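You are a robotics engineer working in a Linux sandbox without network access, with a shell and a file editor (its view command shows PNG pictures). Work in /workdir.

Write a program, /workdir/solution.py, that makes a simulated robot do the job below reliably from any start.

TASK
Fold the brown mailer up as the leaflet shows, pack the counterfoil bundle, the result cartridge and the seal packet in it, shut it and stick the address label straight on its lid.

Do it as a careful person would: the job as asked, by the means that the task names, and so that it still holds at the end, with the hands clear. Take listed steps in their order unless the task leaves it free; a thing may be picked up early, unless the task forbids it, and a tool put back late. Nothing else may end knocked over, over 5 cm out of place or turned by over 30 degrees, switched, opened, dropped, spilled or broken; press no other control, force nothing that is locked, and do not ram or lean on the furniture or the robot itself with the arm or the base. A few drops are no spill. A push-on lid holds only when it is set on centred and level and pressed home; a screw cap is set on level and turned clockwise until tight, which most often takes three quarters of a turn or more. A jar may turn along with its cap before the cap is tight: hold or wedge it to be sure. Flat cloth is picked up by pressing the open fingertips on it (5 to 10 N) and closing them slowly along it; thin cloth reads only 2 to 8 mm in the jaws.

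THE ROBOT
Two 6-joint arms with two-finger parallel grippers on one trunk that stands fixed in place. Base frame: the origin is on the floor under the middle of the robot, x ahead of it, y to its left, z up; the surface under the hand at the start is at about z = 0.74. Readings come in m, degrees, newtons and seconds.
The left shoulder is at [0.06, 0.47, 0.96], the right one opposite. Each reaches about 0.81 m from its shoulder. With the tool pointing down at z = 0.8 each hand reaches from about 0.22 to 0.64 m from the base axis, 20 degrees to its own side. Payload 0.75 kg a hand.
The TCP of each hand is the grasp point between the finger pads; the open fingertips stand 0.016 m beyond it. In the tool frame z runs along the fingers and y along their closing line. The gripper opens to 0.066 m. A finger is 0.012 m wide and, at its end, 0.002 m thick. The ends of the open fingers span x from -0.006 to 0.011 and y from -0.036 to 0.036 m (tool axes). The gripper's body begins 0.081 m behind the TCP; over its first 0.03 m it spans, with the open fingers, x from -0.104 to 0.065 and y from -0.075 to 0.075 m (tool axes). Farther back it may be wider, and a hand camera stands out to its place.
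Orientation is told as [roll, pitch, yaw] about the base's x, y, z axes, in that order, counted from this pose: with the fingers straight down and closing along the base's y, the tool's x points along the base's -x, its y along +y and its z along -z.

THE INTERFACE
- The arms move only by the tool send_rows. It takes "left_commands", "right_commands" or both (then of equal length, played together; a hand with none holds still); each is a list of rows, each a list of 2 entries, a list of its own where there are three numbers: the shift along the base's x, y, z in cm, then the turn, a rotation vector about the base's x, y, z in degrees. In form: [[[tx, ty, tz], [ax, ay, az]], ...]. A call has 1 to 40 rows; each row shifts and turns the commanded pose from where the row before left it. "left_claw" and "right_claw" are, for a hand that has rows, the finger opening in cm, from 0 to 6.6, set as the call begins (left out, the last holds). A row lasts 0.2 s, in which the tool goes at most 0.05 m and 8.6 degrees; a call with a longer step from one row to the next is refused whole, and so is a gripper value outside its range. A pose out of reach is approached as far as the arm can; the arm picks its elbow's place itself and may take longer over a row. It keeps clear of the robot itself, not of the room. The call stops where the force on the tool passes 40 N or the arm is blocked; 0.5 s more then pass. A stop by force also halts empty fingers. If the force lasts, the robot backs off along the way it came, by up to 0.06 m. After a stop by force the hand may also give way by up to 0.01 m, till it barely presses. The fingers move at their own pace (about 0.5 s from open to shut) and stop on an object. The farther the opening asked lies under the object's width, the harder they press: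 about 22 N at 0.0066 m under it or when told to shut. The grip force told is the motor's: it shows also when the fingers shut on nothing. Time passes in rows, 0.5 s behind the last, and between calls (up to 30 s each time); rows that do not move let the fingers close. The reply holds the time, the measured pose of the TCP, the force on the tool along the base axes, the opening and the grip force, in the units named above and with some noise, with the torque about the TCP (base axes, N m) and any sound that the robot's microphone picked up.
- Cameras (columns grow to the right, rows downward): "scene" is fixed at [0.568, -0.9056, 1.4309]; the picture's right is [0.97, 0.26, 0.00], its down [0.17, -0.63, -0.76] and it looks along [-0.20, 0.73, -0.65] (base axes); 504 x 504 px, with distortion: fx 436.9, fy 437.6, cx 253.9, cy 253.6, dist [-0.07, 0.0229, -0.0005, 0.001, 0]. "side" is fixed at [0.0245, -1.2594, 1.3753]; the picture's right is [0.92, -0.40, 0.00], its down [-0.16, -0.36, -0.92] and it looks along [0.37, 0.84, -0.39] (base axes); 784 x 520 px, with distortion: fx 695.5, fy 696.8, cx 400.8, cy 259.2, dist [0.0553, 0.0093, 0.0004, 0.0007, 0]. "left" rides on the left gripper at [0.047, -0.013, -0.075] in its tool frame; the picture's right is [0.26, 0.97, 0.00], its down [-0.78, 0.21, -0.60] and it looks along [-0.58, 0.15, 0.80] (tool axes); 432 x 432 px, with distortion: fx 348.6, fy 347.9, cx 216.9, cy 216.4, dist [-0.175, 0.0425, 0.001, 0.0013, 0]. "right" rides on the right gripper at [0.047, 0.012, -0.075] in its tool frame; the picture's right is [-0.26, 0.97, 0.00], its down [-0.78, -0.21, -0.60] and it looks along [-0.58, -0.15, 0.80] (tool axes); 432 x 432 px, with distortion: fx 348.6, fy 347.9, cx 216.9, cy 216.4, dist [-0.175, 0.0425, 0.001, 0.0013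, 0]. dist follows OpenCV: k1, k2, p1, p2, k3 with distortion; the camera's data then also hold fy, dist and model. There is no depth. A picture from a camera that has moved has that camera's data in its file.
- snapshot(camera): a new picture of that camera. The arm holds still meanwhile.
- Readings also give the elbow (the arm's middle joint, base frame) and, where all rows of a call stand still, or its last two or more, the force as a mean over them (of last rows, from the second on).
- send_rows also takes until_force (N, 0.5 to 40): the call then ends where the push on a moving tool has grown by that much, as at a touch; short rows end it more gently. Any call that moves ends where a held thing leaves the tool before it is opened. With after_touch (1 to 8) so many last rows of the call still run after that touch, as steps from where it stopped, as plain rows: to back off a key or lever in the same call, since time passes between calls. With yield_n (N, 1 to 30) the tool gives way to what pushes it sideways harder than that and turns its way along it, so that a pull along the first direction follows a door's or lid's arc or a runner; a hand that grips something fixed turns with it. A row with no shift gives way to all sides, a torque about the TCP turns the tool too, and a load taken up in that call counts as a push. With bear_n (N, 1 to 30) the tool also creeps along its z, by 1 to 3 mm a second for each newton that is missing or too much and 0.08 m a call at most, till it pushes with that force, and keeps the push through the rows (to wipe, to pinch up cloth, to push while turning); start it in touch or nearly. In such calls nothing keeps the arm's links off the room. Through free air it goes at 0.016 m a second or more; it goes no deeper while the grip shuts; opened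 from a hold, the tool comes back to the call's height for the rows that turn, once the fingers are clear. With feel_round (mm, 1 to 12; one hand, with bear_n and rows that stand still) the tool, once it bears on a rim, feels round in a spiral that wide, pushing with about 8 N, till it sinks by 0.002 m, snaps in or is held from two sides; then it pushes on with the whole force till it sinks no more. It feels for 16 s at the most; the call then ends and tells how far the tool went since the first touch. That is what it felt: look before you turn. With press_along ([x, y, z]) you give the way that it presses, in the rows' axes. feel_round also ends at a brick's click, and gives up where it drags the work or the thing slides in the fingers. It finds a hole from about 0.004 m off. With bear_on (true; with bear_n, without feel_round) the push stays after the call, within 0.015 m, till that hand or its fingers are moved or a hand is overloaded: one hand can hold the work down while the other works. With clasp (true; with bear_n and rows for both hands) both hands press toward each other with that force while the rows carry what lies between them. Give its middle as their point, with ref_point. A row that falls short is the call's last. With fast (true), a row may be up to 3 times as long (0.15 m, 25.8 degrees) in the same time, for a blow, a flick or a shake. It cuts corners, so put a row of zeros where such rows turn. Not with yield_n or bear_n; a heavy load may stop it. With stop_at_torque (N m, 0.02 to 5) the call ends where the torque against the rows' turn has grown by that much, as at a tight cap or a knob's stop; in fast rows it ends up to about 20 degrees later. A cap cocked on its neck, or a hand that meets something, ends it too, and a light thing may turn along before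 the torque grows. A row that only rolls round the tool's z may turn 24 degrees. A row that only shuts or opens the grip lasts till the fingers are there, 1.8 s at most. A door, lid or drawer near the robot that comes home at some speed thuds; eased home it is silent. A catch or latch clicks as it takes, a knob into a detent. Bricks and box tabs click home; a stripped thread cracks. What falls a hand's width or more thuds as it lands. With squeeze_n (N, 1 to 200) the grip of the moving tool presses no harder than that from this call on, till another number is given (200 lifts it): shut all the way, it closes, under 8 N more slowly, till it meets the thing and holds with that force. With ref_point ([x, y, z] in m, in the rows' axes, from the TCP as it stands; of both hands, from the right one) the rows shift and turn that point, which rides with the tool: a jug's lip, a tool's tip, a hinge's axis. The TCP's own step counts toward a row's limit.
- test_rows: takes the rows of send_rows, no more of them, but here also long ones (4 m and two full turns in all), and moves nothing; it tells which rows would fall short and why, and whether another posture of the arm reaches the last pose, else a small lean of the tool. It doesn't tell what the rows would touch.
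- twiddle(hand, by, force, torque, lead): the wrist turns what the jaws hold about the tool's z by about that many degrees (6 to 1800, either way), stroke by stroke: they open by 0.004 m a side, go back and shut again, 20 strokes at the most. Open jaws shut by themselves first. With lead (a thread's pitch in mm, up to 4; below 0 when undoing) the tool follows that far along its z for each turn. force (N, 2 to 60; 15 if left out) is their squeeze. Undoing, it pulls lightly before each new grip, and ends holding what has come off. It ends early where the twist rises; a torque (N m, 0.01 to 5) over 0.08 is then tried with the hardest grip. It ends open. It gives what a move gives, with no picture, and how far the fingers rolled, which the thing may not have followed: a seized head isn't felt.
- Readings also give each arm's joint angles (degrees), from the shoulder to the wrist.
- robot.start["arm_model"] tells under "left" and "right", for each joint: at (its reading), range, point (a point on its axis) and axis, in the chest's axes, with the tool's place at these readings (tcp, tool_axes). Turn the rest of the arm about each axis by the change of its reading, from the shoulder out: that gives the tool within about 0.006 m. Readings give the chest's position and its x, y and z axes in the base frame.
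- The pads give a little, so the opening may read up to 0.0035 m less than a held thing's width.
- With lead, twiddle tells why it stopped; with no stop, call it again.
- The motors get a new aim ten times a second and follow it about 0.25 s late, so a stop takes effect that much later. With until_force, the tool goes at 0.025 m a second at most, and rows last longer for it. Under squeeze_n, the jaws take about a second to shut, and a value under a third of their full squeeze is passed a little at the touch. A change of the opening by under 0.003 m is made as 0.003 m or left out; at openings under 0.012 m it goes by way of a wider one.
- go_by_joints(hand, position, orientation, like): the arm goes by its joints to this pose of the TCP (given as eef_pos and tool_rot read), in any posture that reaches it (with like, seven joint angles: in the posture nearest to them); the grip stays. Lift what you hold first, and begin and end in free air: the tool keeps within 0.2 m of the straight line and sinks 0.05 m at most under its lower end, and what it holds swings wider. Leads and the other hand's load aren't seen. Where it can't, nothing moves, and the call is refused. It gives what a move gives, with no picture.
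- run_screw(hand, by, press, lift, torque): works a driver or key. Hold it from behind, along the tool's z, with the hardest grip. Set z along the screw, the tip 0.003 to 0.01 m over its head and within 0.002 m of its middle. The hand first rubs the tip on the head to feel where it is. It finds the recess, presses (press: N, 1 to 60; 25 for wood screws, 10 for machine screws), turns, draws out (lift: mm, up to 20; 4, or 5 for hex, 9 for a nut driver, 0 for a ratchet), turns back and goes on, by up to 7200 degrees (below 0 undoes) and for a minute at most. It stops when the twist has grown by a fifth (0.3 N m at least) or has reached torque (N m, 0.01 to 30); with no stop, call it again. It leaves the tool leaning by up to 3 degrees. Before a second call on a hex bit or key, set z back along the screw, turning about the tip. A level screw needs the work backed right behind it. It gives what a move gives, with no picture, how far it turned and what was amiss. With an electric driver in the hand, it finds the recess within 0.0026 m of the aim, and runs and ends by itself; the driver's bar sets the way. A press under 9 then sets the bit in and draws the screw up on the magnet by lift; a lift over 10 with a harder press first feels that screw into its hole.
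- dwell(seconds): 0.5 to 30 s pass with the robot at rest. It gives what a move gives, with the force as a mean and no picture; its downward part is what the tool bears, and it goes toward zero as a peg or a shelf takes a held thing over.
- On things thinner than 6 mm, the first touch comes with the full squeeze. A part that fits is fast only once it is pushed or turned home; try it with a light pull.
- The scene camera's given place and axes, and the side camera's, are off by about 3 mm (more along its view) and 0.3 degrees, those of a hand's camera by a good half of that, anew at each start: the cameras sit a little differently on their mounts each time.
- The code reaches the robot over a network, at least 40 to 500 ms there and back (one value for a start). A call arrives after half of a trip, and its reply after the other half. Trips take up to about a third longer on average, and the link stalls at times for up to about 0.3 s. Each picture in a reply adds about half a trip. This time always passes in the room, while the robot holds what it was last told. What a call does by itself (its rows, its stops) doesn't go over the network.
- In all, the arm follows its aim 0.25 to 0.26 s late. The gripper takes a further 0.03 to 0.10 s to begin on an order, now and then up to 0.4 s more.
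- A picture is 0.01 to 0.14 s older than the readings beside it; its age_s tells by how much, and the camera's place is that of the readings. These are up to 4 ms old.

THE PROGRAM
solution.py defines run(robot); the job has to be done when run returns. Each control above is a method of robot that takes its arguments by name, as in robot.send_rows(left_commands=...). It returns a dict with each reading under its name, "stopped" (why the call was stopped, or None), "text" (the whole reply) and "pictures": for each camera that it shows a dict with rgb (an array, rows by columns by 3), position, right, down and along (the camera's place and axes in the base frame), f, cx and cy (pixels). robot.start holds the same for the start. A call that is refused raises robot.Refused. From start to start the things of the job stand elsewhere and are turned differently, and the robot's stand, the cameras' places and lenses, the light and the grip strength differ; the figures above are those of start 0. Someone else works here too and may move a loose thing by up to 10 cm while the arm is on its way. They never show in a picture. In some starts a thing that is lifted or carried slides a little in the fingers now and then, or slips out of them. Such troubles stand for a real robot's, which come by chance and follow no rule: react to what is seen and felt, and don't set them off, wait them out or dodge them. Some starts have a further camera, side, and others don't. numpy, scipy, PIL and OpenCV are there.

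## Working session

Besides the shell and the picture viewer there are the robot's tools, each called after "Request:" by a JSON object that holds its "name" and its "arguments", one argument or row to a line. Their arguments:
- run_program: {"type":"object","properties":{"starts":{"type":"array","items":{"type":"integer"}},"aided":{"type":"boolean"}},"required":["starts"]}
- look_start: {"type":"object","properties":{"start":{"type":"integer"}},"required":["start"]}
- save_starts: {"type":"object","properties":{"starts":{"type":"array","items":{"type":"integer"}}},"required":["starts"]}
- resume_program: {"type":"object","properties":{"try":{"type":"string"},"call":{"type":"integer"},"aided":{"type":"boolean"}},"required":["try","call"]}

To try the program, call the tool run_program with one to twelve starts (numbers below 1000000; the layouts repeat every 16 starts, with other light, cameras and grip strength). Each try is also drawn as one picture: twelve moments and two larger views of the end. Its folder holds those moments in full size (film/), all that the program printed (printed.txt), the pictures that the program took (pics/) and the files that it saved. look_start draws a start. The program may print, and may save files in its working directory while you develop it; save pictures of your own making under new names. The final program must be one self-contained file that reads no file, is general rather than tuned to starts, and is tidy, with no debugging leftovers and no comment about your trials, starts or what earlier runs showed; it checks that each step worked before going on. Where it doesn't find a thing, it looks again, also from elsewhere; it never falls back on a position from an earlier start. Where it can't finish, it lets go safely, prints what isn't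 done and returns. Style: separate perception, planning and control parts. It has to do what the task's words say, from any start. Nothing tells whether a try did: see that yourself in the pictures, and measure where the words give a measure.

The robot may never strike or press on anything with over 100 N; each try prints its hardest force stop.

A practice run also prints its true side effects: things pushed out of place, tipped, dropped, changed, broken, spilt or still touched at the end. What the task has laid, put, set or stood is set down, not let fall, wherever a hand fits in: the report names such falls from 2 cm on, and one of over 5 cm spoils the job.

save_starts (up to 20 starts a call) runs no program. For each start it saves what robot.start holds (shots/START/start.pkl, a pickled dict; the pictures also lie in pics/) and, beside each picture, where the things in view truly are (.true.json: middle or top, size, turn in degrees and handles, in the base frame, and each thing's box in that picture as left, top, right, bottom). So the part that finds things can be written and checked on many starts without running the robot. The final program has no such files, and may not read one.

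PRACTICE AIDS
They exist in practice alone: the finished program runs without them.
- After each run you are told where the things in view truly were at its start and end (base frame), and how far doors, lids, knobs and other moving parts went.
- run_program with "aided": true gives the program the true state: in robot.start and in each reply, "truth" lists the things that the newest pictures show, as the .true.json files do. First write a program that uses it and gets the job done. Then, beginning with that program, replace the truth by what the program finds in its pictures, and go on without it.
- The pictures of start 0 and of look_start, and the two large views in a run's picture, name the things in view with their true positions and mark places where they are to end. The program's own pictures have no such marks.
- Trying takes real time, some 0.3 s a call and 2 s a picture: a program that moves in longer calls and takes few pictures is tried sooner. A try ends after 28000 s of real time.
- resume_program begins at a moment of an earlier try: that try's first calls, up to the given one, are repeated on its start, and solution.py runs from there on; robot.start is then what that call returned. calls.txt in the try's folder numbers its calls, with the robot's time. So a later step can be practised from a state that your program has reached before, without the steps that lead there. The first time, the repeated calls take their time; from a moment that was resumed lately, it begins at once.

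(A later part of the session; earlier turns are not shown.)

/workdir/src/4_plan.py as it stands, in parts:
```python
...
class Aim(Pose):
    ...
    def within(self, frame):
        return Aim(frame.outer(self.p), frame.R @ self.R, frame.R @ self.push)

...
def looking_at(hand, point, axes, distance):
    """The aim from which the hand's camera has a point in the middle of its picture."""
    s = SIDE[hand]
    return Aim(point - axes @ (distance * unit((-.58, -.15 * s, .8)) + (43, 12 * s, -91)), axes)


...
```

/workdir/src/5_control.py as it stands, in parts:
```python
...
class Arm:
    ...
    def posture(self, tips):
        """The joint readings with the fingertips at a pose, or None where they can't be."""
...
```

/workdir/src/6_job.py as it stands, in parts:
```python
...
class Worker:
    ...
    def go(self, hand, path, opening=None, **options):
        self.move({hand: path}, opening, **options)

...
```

```bash
cd /workdir && cat src/6_job.py
```

```text
# --------------------------------------------------------------------------------------------
# The job
# --------------------------------------------------------------------------------------------

WORK_PLACE = Pose.flat(0, 395, 0)
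BACK_HINGE = Pose((0, 51.5, 1.5))
GENTLE_GRIP = 12
LID_DOWN = 68
CURLING = (     # the fold between a side's walls, the finger's place on the inner one, tilt, slack
    (55, 28, 30, 4), (70, 33, 30, 3), (90, 40, 30, 2), (105, 45, 26, 1),
    (120, 47, 21, 0), (135, 47, 16, 0), (147, 46, 11, 0), (158, 45, 7, 0))
SEATING = (     # the squeeze on a rolled side, and the push down on it
    (3, 4), (5, 7), (7, 10), (9, 14), (11, 19), (13, 24), (15, 29), (10, 29), (6, 29))
SURVEY_LOOKS = (((0, 12, 0), 330, 20, 400), ((0, 5, 35), 260, 150, 400), ((10, 10, 0), 90, 30, 400))
CALIBRATION_LOOKS = (((0, 0, 0), 120, 60, 270), ((40, 8, 0), 80, 0, 280),
                     ((15, 28, 0), 110, 0, 250), ((-10, 0, 90), 90, -20, 250),
                     ((10, -15, 180), 120, 60, 260))


class Worker:
    """Moves and looks, in the mailer's frame."""

    def __init__(self, robot):
        self.rig = Rig(robot)
        self.place, self.angles, self.locked = WORK_PLACE, dict.fromkeys(PANELS, 0), set()
        self.things, self.label, self.plan = dict.fromkeys(THINGS), None, None

    def move(self, paths, opening=None, **options):
        self.rig.move({hand: [aim.within(self.place) for aim in np.ravel(path)]
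                       for hand, path in paths.items()}, opening, **options)

    def go(self, hand, path, opening=None, **options):
        self.move({hand: path}, opening, **options)

    def both(self, path_of, opening=None, **options):
        self.move({hand: path_of(hand) for hand in SIDE}, opening, **options)

    def travel(self, hand, path, opening=None):
        """Moves through free air, in the bench frame; by the joints where no straight way leads."""
        arm = self.rig.arms[hand]
        for goal in path:
            straight = arm.trouble([arm.aim, goal]) < np.inf and abs(arm.reach(goal) - arm.aim_q)[3] < 100
            self.rig.move({hand: goal if straight else arm.way_by_joints(goal)}, opening,
                          rest=int(goal is path[-1]))

    def insist(self, step, *arguments, tries=3):
        for _ in range(tries):
            try:
                if step(*arguments):
                    return
            except Stopped:
                self.withdraw()
        raise Failure(f'"{step.__name__.replace("_", " ")}" did not work in {tries} tries')

    def withdraw(self, hands=tuple(SIDE)):
        """Lets go and lifts the hands clear, as far as they are free to move."""
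        for hand in hands:
            opening = min(FULL_OPENING, self.rig.arms[hand].opening + 14)
            with suppress(Failure):
                self.go(hand, self.aim(hand).shifted(ZERO), opening, squeeze_n=200)
        for hand in hands:
            aim = self.aim(hand)
            with suppress(Failure):
                if aim.p[2] < 135:
                    self.go(hand, aim.shifted(-(90 if aim.R[2, 2] > -.4 else 20) * aim.R[:, 2]), step=15)
        for hand in 2 * hands:
            with suppress(Failure):
                self.go(hand, self.above(hand), step=15)
                self.rig.anchor(hand)
                self.stand_by(hand)

    @property
    def nearer_hand(self):
        return 'right' if self.place.p[0] > -10 else 'left'

    @property
    def lid_angle(self):
        """How far the lid has come down from upright."""
        return self.angles['back wall'] + self.angles['lid'] - 90

    def obstacles(self):
        feeder = self.label.outer(at_height(np.vstack([rim_of(FEEDER), LABEL]), 0))
        return np.vstack([PLATFORM, feeder, mailer_rims(self.angles, self.place)])

    def aim(self, hand):
        return self.rig.arms[hand].aim.within(self.place.inverse())

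    def tips(self, hand):
        return self.place.inner(self.rig.arms[hand].tips.p)

    def lag(self, hand):
        """How far the fingertips are from their aim."""
        return self.tips(hand) - self.aim(hand).p

    def finger(self, hand, side):
        """Where one fingertip is, the one toward side."""
        across = self.aim(hand).R[:, 1]
        return self.tips(hand) + across * np.sign(across @ side) * self.rig.arms[hand].opening / 2

    def above(self, hand, height=125):
        arm = self.rig.arms[hand]
        return arm.lifted(arm.aim, height).within(self.place.inverse())

    def rise(self):
        self.both(lambda hand: [self.aim(hand).shifted(2 * Z), self.above(hand)])

    def way_off(self, hand, shift=110 * Z):
        return [self.aim(hand).shifted(part) for part in (2 * Z, 12 * Z, shift)]

    def look_round(self, looks):
        views = []
        for angles, x, y, distance in looks:
            self.both(lambda hand: looking_at(hand, vec(SIDE[hand] * x, y, 0),
                                              hand_axes(hand, *angles), distance),
                      FULL_OPENING, rest=1)
            views += [self.rig.view(hand) for hand in SIDE]
        return views

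    def lookout(self, hand, spin=90):
        if self.angles['back wall'] > 30:
            look = looking_at(hand, vec(75 * SIDE[hand], 10, 60), hand_axes(hand, 28, 0, spin), 300)
            return look.within(Pose.flat(0, 0, np.clip(self.place.yaw, -15, 15) - self.place.yaw))
        look = looking_at(hand, vec(125 * SIDE[hand], 40, 0), hand_axes(hand, 8, 0, spin), 290)
        inward = np.clip(self.place.p[0], -60, 60) - self.place.p[0]
        return look.shifted(inward * X).within(Pose(ZERO, self.place.R.T))

    def stand_by(self, hand):
        if norm(self.aim(hand).change_to(self.lookout(hand))) > 25:
            self.travel(hand, [aim.within(self.place) for aim in (self.above(hand), self.lookout(hand))])

    def aside(self, hand):
        return Aim((170 * SIDE[hand], -30, 130), hand_axes(hand, 10, -3, 170))

    def locate(self, hands=tuple(SIDE), unsure=()):
        """Sees where the mailer is and how it is folded, with hands that are clear of it."""
        doubts = {name: 3 for name in PANELS if abs(self.angles[name]) > 2 and name not in self.locked}
        doubts.update(dict.fromkeys(unsure, 25))
        views = []
        for spin, shift in ((90, ZERO), (50, 70 * Z), (130, 70 * Z)):
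            self.move({hand: self.lookout(hand, spin).shifted(shift) for hand in hands}, FULL_OPENING, rest=1)
            for hand in hands:
                if norm(self.lag(hand)) > 6:
                    self.rig.anchor(hand)
            views += [self.rig.view(hand) for hand in hands]
            fit = MailerFit(views, self.place, self.angles, doubts)
            if fit.near().agreement > .62 or fit.far().agreement > .62:
                self.place, self.angles = fit.place, fit.angles
                return fit
        raise Failure('the mailer is lost from sight')


class Folder(Worker):
    """Folds the flat blank into an open box."""

    def drag_pressed(self, goal, spots):
        """Drags the flat blank or the shut box under the fingertips of both hands."""
        paths = {hand: best_drag(arm, spots, self.place, goal) for hand, arm in self.rig.arms.items()}
        self.rig.move({hand: path[:2] for hand, path in paths.items()}, 12)
        self.rig.move({hand: path[2] for hand, path in paths.items()}, step=4)
        self.rig.move({hand: path[3:] for hand, path in paths.items()}, step=8, twist=4)

    def drag_gripped(self, goal):
        """Drags the open box by its front wall."""
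        def astride(hand, z=54):
            return Aim((50 * SIDE[hand], -51.5, z), hand_axes(hand, 45, 0, 90))

        def before(hand):
            return astride(hand, 85).shifted(vec(50 * SIDE[hand], -40, 0))

        self.both(lambda hand: [before(hand), astride(hand, 82)], 26)
        self.both(astride, step=8)
        self.rig.grip(SIDE, 0)
        self.both(lambda hand: astride(hand).within(self.place.inverse() * goal), step=6, twist=2)
        self.place = goal
        self.rig.grip(SIDE, 26)
        self.both(lambda hand: [astride(hand, 85), before(hand)], step=15)

    def slide_to(self, goal, tolerance=7):
        for _ in range(6):
            self.rise()
            self.locate()
            if norm(goal.p - self.place.p) < tolerance and abs(wrapped(goal.yaw - self.place.yaw)) < tolerance / 3:
                return
            if self.locked and self.lid_angle < LID_DOWN:
                self.drag_gripped(goal)
            else:
                self.drag_pressed(goal, ON_LID if self.locked else ON_BLANK)
        raise Failure('the mailer does not slide to the work place')

    def keep_in_place(self):
        """Lets go and looks at the mailer; slides it back if it has strayed."""
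        self.slide_to(self.plan.work_place, 30)

    def layers(self, hand):
        """How many thicknesses of card the shut fingers hold."""
        return int((self.rig.arms[hand].opening + 2) / CARD)

    def hold_base(self, hand, x, y, opening=50, tilt=15):
        """Pins the base to the bench with one hand, the other standing by."""
        spot = Aim((x * SIDE[hand], y, 5), hand_axes(hand, tilt, 0, -90))
        self.go(hand, [spot.shifted(115 * Z), spot.shifted(7 * Z)], opening)
        self.go(hand, spot.shifted(ZERO, -13 * Z), step=3)

    def lift_edge(self, hand, hinge, out, axes, length, force, angle):
        """Raises the free edge of a flat flap by pushing on it, so that a gap stays under it."""
        def at(x, z, push=ZERO):
            return finger_at(hinge + x * out + z * Z, axes, out, FULL_OPENING, push)

        holder = self.aim(OTHER[hand])
        braced = holder.shifted(ZERO, holder.push + (force - 12) * (out - .5 * Z))
        self.go(hand, [at(length + 8, 100), at(length + 8, 12)], FULL_OPENING)
        self.go(hand, at(length + 5, -2, -3 * Z), step=4)
        floor = self.lag(hand)[2] - 2
        self.move({hand: at(length - 2, floor, -force * out - 3 * Z), OTHER[hand]: braced}, step=3)
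        floor, slack = floor + self.lag(hand)[2], self.lag(hand) @ out - 2
        path, lift = [], np.interp(force, (12, 23), (1.5, 7))
        for a in (0, 1.5, 3, *np.linspace(5, angle, 12)):
            c, n = cos_sin(a)
            push = -force * (c * out + n * Z) + min(a / 15, 1) * lift * (c * Z - n * out)
            path.append(at(length * c + slack, floor + length * n, push))
        self.go(hand, path, step=5)
        self.move({hand: at(length + 10, floor + length * cos_sin(angle)[1] + 8), OTHER[hand]: holder})

    def raise_front(self):
        """Bends the front wall far over and keeps it so, till its crease has set upright."""
        hand = 'left' if self.plan.front_place.p[0] > -30 else 'right'
        hinge = vec(45 * SIDE[hand], -51.5, 0)

        def at(x, z, push=ZERO, part=0, opening=FULL_OPENING):
            axes = hand_axes(hand, 12 * part, -17 - 20 * part, 90)
            return finger_at(hinge - x * Y + z * Z, axes, -Y, opening, push)

        def under(a, force, opening=36):
            c, n = cos_sin(a)
            x, z = 65 * cos_sin(a) + 1.5 * cos_sin(a - 90) - 8 * cos_sin(max(a, 65))
            return at(x, max(0, z + 1.5), 3 * (c * Y - n * Z) + force * (c * Z + n * Y),
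                      np.interp(a, (40, 130), (0, 1)), opening)

        def wall():
            _, y, z = self.finger(hand, -Y) - hinge
            return angle_of(-y, z - 1.5) + 1.5

        self.slide_to(self.plan.front_place, 12)
        self.hold_base(OTHER[hand], 20, 58, 60, 20)
        for _ in range(8):
            self.locate([hand], ['front wall'])
            if self.angles['front wall'] > 7:
                break
            self.lift_edge(hand, hinge, -Y, hand_axes(hand, 0, -16, 90), 65, 23, 30)
        else:
            return False
        self.go(hand, [at(90, 100), at(76, 20), at(74, 1)], FULL_OPENING)
        self.go(hand, [under(a, a / 11, FULL_OPENING) for a in (7, 14, 21, 28, *range(35, 86, 10))], step=6)
        self.go(hand, under(85, 8), 36, step=8)
        self.go(hand, [under(a, a / 11) for a in range(95, 136, 10)], step=6)
        for force in np.arange(14.5, 21, .7):
            if wall() < 145:
                self.go(hand, under(wall(), force), rest=2)
        self.rig.wait(30)
        self.go(hand, [under(a, max(0, a - 90) / 4) for a in range(135, 60, -10)], step=10)
        self.rise()
        self.angles['front wall'] = 88
        self.locate(unsure=['front wall', 'left front ear', 'right front ear'])
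        return self.angles['front wall'] > 86

    def square_front(self, hand):
        """Rocks the front wall between open fingers, till it is left just short of upright."""
        def astride(y):
            return Aim((50 * SIDE[hand], y - 51.5, 55), hand_axes(hand, 16, 0, 90))

        back = -19
        for _ in range(4):
            if 85.8 < self.angles['front wall'] < 89.3:
                return
            start = astride(-62 * cos_sin(self.angles['front wall'])[0])
            self.go(hand, [start.shifted(60 * Z), start.shifted(20 * Z)], 40)
            self.go(hand, [start, *map(astride, (18, 26, 26, -10, -15, back, back, -8))], step=8)
            self.go(hand, self.above(hand), step=15)
            self.angles['front wall'] = 88
            self.locate([hand])
            back += np.clip(87.7 - self.angles['front wall'], -3, 3)

    def fold_front_ear(self, hand):
        """Sweeps an ear of the upright front wall round and squeezes it onto the wall."""
        s = SIDE[hand]

        def near(x, y, opening):
            return finger_at(vec(s * (85 + x), y - 51.5, 16), hand_axes(hand, 10, -10, 90), -Y, opening)

        def far(x, y, opening=FULL_OPENING):
            return finger_at(vec(s * (85 + x), y - 51.5, 28), hand_axes(hand, 16, 0, 90), Y, opening)

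        self.keep_in_place()
        self.hold_base(OTHER[hand], 30, 45)
        self.go(hand, [near(44, -38, 60).shifted(90 * Z), near(44, -38, 60)], 60)
        self.go(hand, [near(44, 0, 60), near(40, 18, 60)], step=8)
        self.go(hand, [near(30, 32, 20), near(15, 40, 20)], 20, step=8)
        self.go(hand, [near(64, 30, 20), far(62, 5, 20)], step=15)
        self.go(hand, far(42, 5), FULL_OPENING)
        self.go(hand, [far(35, 16), far(22, 25), far(7, 30), far(-5, 34)], step=8)
        self.go(hand, far(-16, 29, 36), 36, step=8)
        self.go(hand, far(-24, 19, 23), 23, step=8)
        self.go(hand, far(-28, 7, 9), 0, rest=3)
        caught = self.layers(hand) >= 2
        self.go(hand, far(-28, 46), FULL_OPENING)
        self.go(hand, [far(-33, 56), far(-35, 56).shifted(45 * Z)], step=10)
        self.go(hand, self.above(hand))
        self.angles.update({'front wall': 84, f'{hand} front ear': 90})
        self.locate([hand])
        self.square_front(hand)
        return caught

    def bend_ear(self, hand, hinge):
        """Gets a finger under a lifted ear and bends it right over, so that it stays upright."""
        out, axes = SIDE[hand] * X, hand_axes(hand, 25)

        def at(x, z, push=ZERO):
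            return finger_at(hinge + x * out + z * Z, axes, out, FULL_OPENING, push)
< truncated lines 319-359 >
...ace(5, 55, 8))], step=8)
        self.go(hand, [under(45), under(35), at(235, 70), at(235, 130)])
        self.angles.update(zip(side_panels(hand), (20, 7, 5)))
        self.locate([hand], side_panels(hand)[:1])
        return self.angles[f'{hand} outer wall'] > 10

    def urge_back_wall(self, angle):
        """Pushes harder on the held ear bit by bit, till the wall has turned on by an angle."""
        def push(force):
            aim = self.aim('left')
            self.go('left', aim.shifted(ZERO, aim.push - force * unit((0, .35, 1))))

        def reached():
            return angle_of(*BACK_HINGE.inner(self.tips('left'))[1:])

        goal = reached() + angle
        for _ in range(20):
            if goal - reached() > 1.5:
                push(np.clip((goal - reached()) / 8, .6, 1.5))
        push(-2)

    def ease_back_wall(self, angle):
        """Lets the wall go back by an angle, turning the hand with it."""
        held = self.rig.arms['left'].tips.within((self.place * BACK_HINGE).inverse())
        self.go('left', held.within(BACK_HINGE * Pose(ZERO, turn(-angle * X))).shifted(ZERO, -3 * Z), twist=1)

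    def raise_back(self):
        """Turns the back wall up by its pinched ears. The left hand ends holding it upright."""
        def pinch(hand, wall, out, up, lean, force):
            aims = (Aim(ear_point(hand, wall, out, up) + SIDE[hand] * out * cos_sin(tilt)[1] * X,
                        hand_axes(hand, tilt, lean, 180), -force * Z) for tilt in range(20))
            return in_reach(hand, aims, self.place, spare=10)

        def low(hand, wall, lean, force=0):
            return pinch(hand, wall, 40, 12, lean, force)

        def high(wall, lean, force=0):
            return pinch('left', wall, 30, 44, lean, force)

        self.keep_in_place()
        self.both(lambda hand: Aim((140 * SIDE[hand], 20, 140), hand_axes(hand, 0, 0, 180)))
        self.both(lambda hand: [Aim(ear_point(hand, 0, z, 12), low(hand, 0, lean).R)
                                for z, lean in ((95, 4), (60, 9))] + [low(hand, 0, 10)], 26)
        self.rig.grip(SIDE, 0)
        if not all(map(self.layers, SIDE)):
            raise Stopped('a back ear was missed')
        self.both(lambda hand: [low(hand, wall, 10 - .97 * wall, 2 + wall / 7)
                                for wall in range(5, 46, 5)], step=3, twist=3)
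        self.move({'left': low('left', 45, -33), 'right': low('right', 45, -33, 13)})
        self.rig.grip(['left'], 16)
        self.go('left', high(45, 10), step=10)
        self.rig.grip(['left'], 0)
        for wall, lean in ((53, -24), (61, -13), (70, -4)):
            self.move({'left': high(wall, 55 - wall, wall / 3 - 12), 'right': low('right', wall, lean, 13)},
                      step=3, twist=3)
        self.move({'left': high(70, -15, 16), 'right': low('right', 70, -4)})
        self.rig.grip(['right'], 16)
        self.go('right', self.way_off('right', vec(0, -5, 70)) + [Aim((170, -20, 130), hand_axes('right', 10, -3, 170))])
        self.go('left', [high(79, -21, 16), high(88, -26, 16)], step=3, twist=3)
        self.angles['back wall'] = 82
        for unsure in [['back wall']] + 7 * [[]]:
            self.locate(['right'], unsure)
            missing = 86.5 - self.angles['back wall']
            if missing < 2:
                break
            self.urge_back_wall(missing)
            self.angles['back wall'] = 87
        else:
            raise Failure('the back wall does not come upright')
        if missing < -3:
            self.ease_back_wall(-missing)
            self.locate(['right'])
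        return True

    def turned_to_reach(self, hand, aim_for):
        """The aim with the camera as far round toward the lid as the wrist allows."""
        for spin in range(180, 100, -2):
            q = self.rig.arms[hand].posture(aim_for(spin).within(self.place))
            if q is not None and -167 < q[5] < 100:
                break
        return aim_for(spin)

    def roll_side(self, hand):
        """Pushes an outer wall up and curls the inner wall over the ears."""
        s, y = SIDE[hand], -10

        def inner_finger(x, z, tilt, opening):
            return self.turned_to_reach(hand, lambda spin: finger_at(
                vec(s * x, y, z), hand_axes(hand, tilt, -3, spin), -s * X, opening))

        def poke(wall):
            knee = max(15, .3 * wall)
            x, z = side_wall_point(wall, knee) - 13 * cos_sin(max(84, wall + knee))
            return inner_finger(x + 2.5, z, 30, 16)

        sprung_back = self.angles[f'{hand} wall top'] + self.angles[f'{hand} inner wall'] > 70
        if sprung_back:
            self.go(hand, [inner_finger(x, z, 38, FULL_OPENING) for x, z in ((125, 170), (120, 85))], FULL_OPENING)
            self.go(hand, [inner_finger(x, z, 38, FULL_OPENING) for x, z in ((90, 85), (38, 80))], step=8)
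        else:
            self.go(hand, [inner_finger(235, 130, 30, 16), inner_finger(235, 50, 30, 16), poke(20)], 16)
            self.go(hand, [poke(wall) for wall in (30, 40, 50, 60, 70, 80, 88)], step=12)
            self.go(hand, inner_finger(*side_wall_point(89, 34, 24) + (2.5, 0), 30, 16), step=8)
        self.angles.update(zip(side_panels(hand), (50, 55, 45)))
        for knee, along, tilt, slack in CURLING[3 * sprung_back:]:
            x, z = side_wall_point(90, knee, along)
            opening = min(FULL_OPENING, (89.5 + slack - x) / cos_sin(tilt)[0])
            self.go(hand, inner_finger(x, z, tilt, opening), opening, step=6)

    def seat_tab(self, hand):
        """Squeezes a rolled side slowly, bearing down till its tab finds the slot."""
        def astride(x, z, force=0):
            return Aim((SIDE[hand] * x, -10, z), hand_axes(hand, 0, -3, 180), -force * Z)

        def follow():
            self.place *= Pose((self.tips(hand)[0] - 85 * SIDE[hand]) * X)

        self.go(hand, astride(76, 22), 29, step=5)
        self.go(hand, astride(73, 10), 35, step=5)
        self.go(hand, astride(80, 10), 0, rest=2)
        follow()
        holder = self.aim(OTHER[hand])
        self.go(OTHER[hand], holder.shifted(ZERO, 7 * unit(holder.push)))
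        self.go(hand, astride(85, 25), 14)
        for squeeze, force in SEATING:
            if not self.rig.clicked:
                self.go(hand, astride(85, 23, force), 0, rest=3, squeeze_n=squeeze)
        follow()
        self.go(hand, astride(85, self.tips(hand)[2], 3), rest=1)
        self.rig.grip([hand], 16, squeeze_n=200)
        self.go(hand, [astride(85, 60), astride(85, 84).shifted(-8 * Y)], 20)

    def press_home(self, hand):
        def over(z, force=0):
            return Aim((SIDE[hand] * 83.5, -18, z), hand_axes(hand, 0, -3, 180), -force * Z)

        self.go(hand, over(84), 0)
        self.go(hand, [over(74), over(69, 3), over(68, 11)], step=2.5, rest=3)
        self.go(hand, self.way_off(hand, vec(0, -10, 40)) + [self.aside(hand)])

    def fold_side(self, hand):
        """Rolls a side in till its tab is heard to click home. The other hand keeps its hold."""
        hold, self.rig.clicked = self.rig.arms[OTHER[hand]].aim, False
        for _ in range(4):
            try:
                self.roll_side(hand)
                self.seat_tab(hand)
                self.press_home(hand)
            except Stopped:
                self.withdraw([hand])
            if self.rig.clicked:
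                self.angles.update(zip(side_panels(hand), (90, 94, 85.5)))
                self.locked.update(side_panels(hand), [f'{hand} front ear', f'{hand} back ear'])
                return
            self.rig.move({OTHER[hand]: hold})
            self.locate([hand], side_panels(hand))
        raise Failure(f'the tab of the {hand} side does not click home')

    def hold_wall(self, hand):
        """Grips a finished side wall from above and bears down on it."""
        spot = Aim((84.5 * SIDE[hand], 20, 48), hand_axes(hand, 0, -27, 180))
        self.locate([hand])
        self.go(hand, [self.aside(hand), spot.shifted(vec(0, -15, 45)), spot], 28)
        self.rig.grip([hand], 0)
        self.go(hand, spot.shifted(ZERO, -10 * Z))

    def let_go(self, hand):
        self.go(hand, self.aim(hand).shifted(ZERO))
        self.rig.grip([hand], 26)
        self.go(hand, [self.aim(hand).shifted(vec(0, -10, 60)), self.aside(hand)])

    def beside_lid(self, hand, x, y, z, tilt, opening):
        """The aim with the near finger so far out from a wing's hinge and before the lid's middle."""
        upright = panel_poses(self.angles)['lid'] * panel_poses({'back wall': 90})['lid'].inverse()
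        return finger_at(vec(SIDE[hand] * (77 + x), 51.5 - y, z), hand_axes(hand, tilt, 0, 90), -Y,
                         opening).within(upright)

    def hold_lid(self, hand):
        """Grips the upright lid from the side, over its flat wing."""
        self.go(hand, [self.beside_lid(hand, x, 15, 120, tilt, 30)
                       for x, tilt in ((100, 70), (70, 70), (30, 72), (-16, 80))], 30)
        self.rig.grip([hand], 0)
        if not self.layers(hand):
            raise Stopped('the lid was missed')
        self.go(hand, self.aim(hand).shifted(ZERO, -8 * Z))

    def bend_tuck(self, hand, most):
        """Bends the tuck flap over the held lid, far enough to stay part way."""
        def behind(angle, gap=0, force=0):
            flap = panel_poses({**self.angles, 'tuck flap': angle})['tuck flap']
            return finger_at(flap.outer((-30 * SIDE[hand], 263, -1.5 - gap)), hand_axes(hand, 25, 0, 90), Y,
                             FULL_OPENING, force * flap.R[:, 2])

        start = behind(self.angles['tuck flap'], 12)
        self.go(hand, [self.above(hand, 250), start.shifted(40 * Z), start])
        self.go(hand, [behind(a, 0, 4) for a in np.linspace(self.angles['tuck flap'], most, 9)], step=7)
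        self.go(hand, [behind(a, 3) for a in np.linspace(most - 12, 45, 4)]
                + [start.shifted(vec(0, -30, 25)), self.lookout(hand).shifted(110 * Z)], step=15)

    def fold_wing(self, hand):
        """Sweeps a wing round and squeezes it onto the lid."""
        def at(x, y, opening=46):
            return self.beside_lid(hand, x, y, 120, 70, opening)

        self.go(hand, [at(100, -22), at(75, -22), at(46, -22)], 46)
        self.go(hand, [at(*r * cos_sin(a) + 2.5 * cos_sin(a - 90))
                       for a, r in ((0, 47), (20, 47), (40, 45), (60, 42), (80, 39), (100, 38), (120, 39), (135, 40))], step=6)
        self.go(hand, at(-33, 18, 22), 22)
        self.go(hand, at(-38, 7, 9), 0, rest=2)
        self.go(hand, self.aim(hand).shifted(ZERO, -6 * Z))
        if self.layers(hand) not in (2, 3):
            raise Stopped('a wing of the lid was missed')
        self.angles[f'{hand} lid wing'] = 172

    def free_wings(self):
        def at(hand, x, y, opening):
            return self.beside_lid(hand, x, y, 120, 70, opening)

        self.both(lambda hand: at(hand, -38, 7, 9))
        self.both(lambda hand: at(hand, -30, 26, 34), 34)
        self.both(lambda hand: [at(hand, x, y, 50) for x, y in ((-14, 38), (20, 40), (90, 40))], 50, step=10)

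    def fold_lid_flaps(self, first):
        """Creases the tuck flap and both wings; one hand holds the lid while the other works."""
        second = OTHER[first]
        self.angles[f'{first} lid wing'] = min(100, self.angles[f'{first} lid wing'])
        self.keep_in_place()
        if self.angles[f'{first} lid wing'] > 50:
            self.fold_wing(first)
        else:
            self.hold_lid(second)
            for most in (106, 118, 130):
                self.locate([first], ['lid', 'tuck flap'])
                if self.angles['tuck flap'] > 45:
                    break
                self.bend_tuck(first, most)
                self.angles['tuck flap'] = 58
            self.fold_wing(first)
            self.go(second, self.aim(second).shifted(ZERO))
            self.rig.grip([second], 30)
            self.go(second, [self.beside_lid(second, x, 15, 120, 71, 30) for x in (30, 80)])
        self.locate([second], ['lid'])
        self.fold_wing(second)
        self.rig.wait(1)
        self.free_wings()
        self.angles.update({'left lid wing': 100, 'right lid wing': 100})
        return True

    def bear_on_wall(self, hand):
        """Holds the box down by the top of a side wall, clear of the lid."""
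        s = SIDE[hand]
        spot = Aim((84 * s, -2, 72), hand_axes(hand, 62, 0, 90))
        self.go(hand, [spot.shifted(vec(60 * s, 0, 25)), spot.shifted(8 * Z)], 56)
        self.go(hand, spot.shifted(ZERO, -10 * Z), step=3)

    def tuck_in(self, hand):
        """Brings the lid down by the fold of its tuck flap, which is bent to pass the front wall."""
        def over_fold(lid, bend, opening=None):
            poses = panel_poses({'back wall': 90, 'lid': lid, 'tuck flap': bend})
            lean = 3 - .48 * lid
            near, across = poses['tuck flap'].outer((5 * SIDE[hand], 252, -1.5)), turn(-lean * X) @ Y
            opening = opening or -(poses['lid'].inner(near)[2] + 1.5) / (across @ poses['lid'].R[:, 2])
            return finger_at(near, hand_axes(hand, 22, lean, 90), -Y, opening, -4 * Z), opening

        def tucked():
            self.locate(unsure=['lid', 'tuck flap'])
            return self.lid_angle > 52 and self.angles['tuck flap'] > 82

        if tucked():
            return True
        self.keep_in_place()
        self.bear_on_wall(OTHER[hand])
        self.locate([hand], ['lid', 'tuck flap'])
        lid, bend = self.lid_angle, self.angles['tuck flap']
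        start = over_fold(lid, bend - 15, 52)[0]
        self.go(hand, [self.above(hand, 235), start.shifted(vec(100 * SIDE[hand], 0, 45)), start.shifted(30 * Z)], 52)
        self.go(hand, [start, over_fold(1.2 * lid, bend + 15, 52)[0], over_fold(1.33 * lid, 110, 52)[0]], step=8)
        for pose in ((1.33 * lid + 3, 112), (22, 112), (38, 115), (50, 118), (58, 117), (68, 106)):
            if pose[0] > 1.33 * lid:
                self.go(hand, *over_fold(*pose), step=4)
        self.rig.grip([hand], 58)
        self.go(hand, self.aim(hand).shifted(vec(0, -25, 60)), step=10)
        self.go(OTHER[hand], self.way_off(OTHER[hand], vec(-80 * SIDE[hand], 0, 40)))
        self.angles.update({'lid': 66, 'tuck flap': 100})
        return tucked()

    def press_lid(self, hand):
        def on_lid(lid, gap=0, force=0):
            pose = panel_poses({'back wall': 90, 'lid': lid})['lid']
            return Aim(pose.outer((0, 196, -1.5 - gap)), hand_axes(hand, 0, -10, 180), -force * Z)

        lid = self.lid_angle
        self.go(hand, [on_lid(lid, 12).shifted(vec(100 * SIDE[hand], 0, 40)), on_lid(lid, 12)], 50)
        self.go(hand, [on_lid(lid), on_lid(lid + 3, 0, 6), on_lid(90, 0, 12)], step=4, rest=2)
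        down = self.tips(hand)[2] < 71
        self.go(hand, self.way_off(hand, 70 * Z))
        self.angles.update({'lid': 90, 'tuck flap': 90})
        self.locate(unsure=['lid'])
        return down and self.lid_angle > LID_DOWN
```

```bash
cd /workdir && ./ed 8 <<'E'
            self.go('left', looking_at('left', spot.p + 12 * Z, axes, 260), rest=2)
            hanging
=====
            look = looking_at('left', spot.p + 12 * Z, axes, 260)
            if self.rig.arms['left'].posture(look.within(self.place)) is None:
                continue
            self.go('left', look, rest=2)
            hanging
E
sed -n 58,75p src/8_label.py; ./build x4; python3 dev/mock.py 2 8 0; python3 dev/mock.py 8 8 0; grep -n "def eased" -A16 src/*.py; grep -n "def looking_at" -A10 src/*.py
```

```text
        def presser(z, force=0):
            return Aim(z * Z, hand_axes('left', 25, 10, 0), -force * Z).within(far_end)

        far_end = LABEL_SPOT * Pose.flat(-yaw / 4, 20, yaw)
        self.locate(['left'])
        spot, pitch = LABEL_SPOT, self.laying_pitch(self.place, yaw) or 27
        self.travel('right', [holding(115).within(self.place)])
        self.go('right', holding(48), step=15)
        for axes in (hand_axes('left', 11, 28, 0), far_end.R @ hand_axes('left', 5, 0, 60),
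                     far_end.R @ hand_axes('left', 12, 0, 90)):
            look = looking_at('left', spot.p + 12 * Z, axes, 260)
            if self.rig.arms['left'].posture(look.within(self.place)) is None:
                continue
            self.go('left', look, rest=2)
            hanging = self.rig.arms['right'].tips * label_pinch(0, 0, -5, yaw).inverse()
            if seen := fit_label([self.rig.view('left')], hanging):
                break
mock 538 calls 1031 s ['0,402,0', '0,372,0']
mock 540 calls 1053 s ['0,402,0', '0,372,0']
src/4_plan.py:40:def eased(hand, aim):
src/4_plan.py-41-    """An aim with the hand's body tilted a little toward the shoulder, if the arm is too short."""
src/4_plan.py-42-    axis = unit(np.cross(aim.R[:, 2], stretch(hand, aim)))
src/4_plan.py-43-    return in_reach(hand, (Aim(aim.p, turn(angle * axis) @ aim.R, aim.push) for angle in range(13)))
src/4_plan.py-44-
src/4_plan.py-45-
src/4_plan.py-46-def looking_at(hand, point, axes, distance):
src/4_plan.py-47-    """The aim from which the hand's camera has a point in the middle of its picture."""
src/4_plan.py-48-    s = SIDE[hand]
src/4_plan.py-49-    return Aim(point - axes @ (distance * unit((-.58, -.15 * s, .8)) + (43, 12 * s, -91)), axes)
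src/4_plan.py-50-
src/4_plan.py-51-
src/4_plan.py-52-def label_pinch(back, z, pitch, yaw):
src/4_plan.py-53-    """The right hand's aim, in the label's frame, so far behind and over its pinch on the label."""
src/4_plan.py-54-    pinch = Pose.flat(0, -28 - abs(yaw) / 20, yaw)
src/4_plan.py-55-    return Aim((0, -back, z), hand_axes('right', 0, pitch - 90, 90)).within(pinch)
src/4_plan.py-56-
src/4_plan.py:46:def looking_at(hand, point, axes, distance):
src/4_plan.py-47-    """The aim from which the hand's camera has a point in the middle of its picture."""
src/4_plan.py-48-    s = SIDE[hand]
src/4_plan.py-49-    return Aim(point - axes @ (distance * unit((-.58, -.15 * s, .8)) + (43, 12 * s, -91)), axes)
src/4_plan.py-50-
src/4_plan.py-51-
src/4_plan.py-52-def label_pinch(back, z, pitch, yaw):
src/4_plan.py-53-    """The right hand's aim, in the label's frame, so far behind and over its pinch on the label."""
src/4_plan.py-54-    pinch = Pose.flat(0, -28 - abs(yaw) / 20, yaw)
src/4_plan.py-55-    return Aim((0, -back, z), hand_axes('right', 0, pitch - 90, 90)).within(pinch)
src/4_plan.py-56-
```

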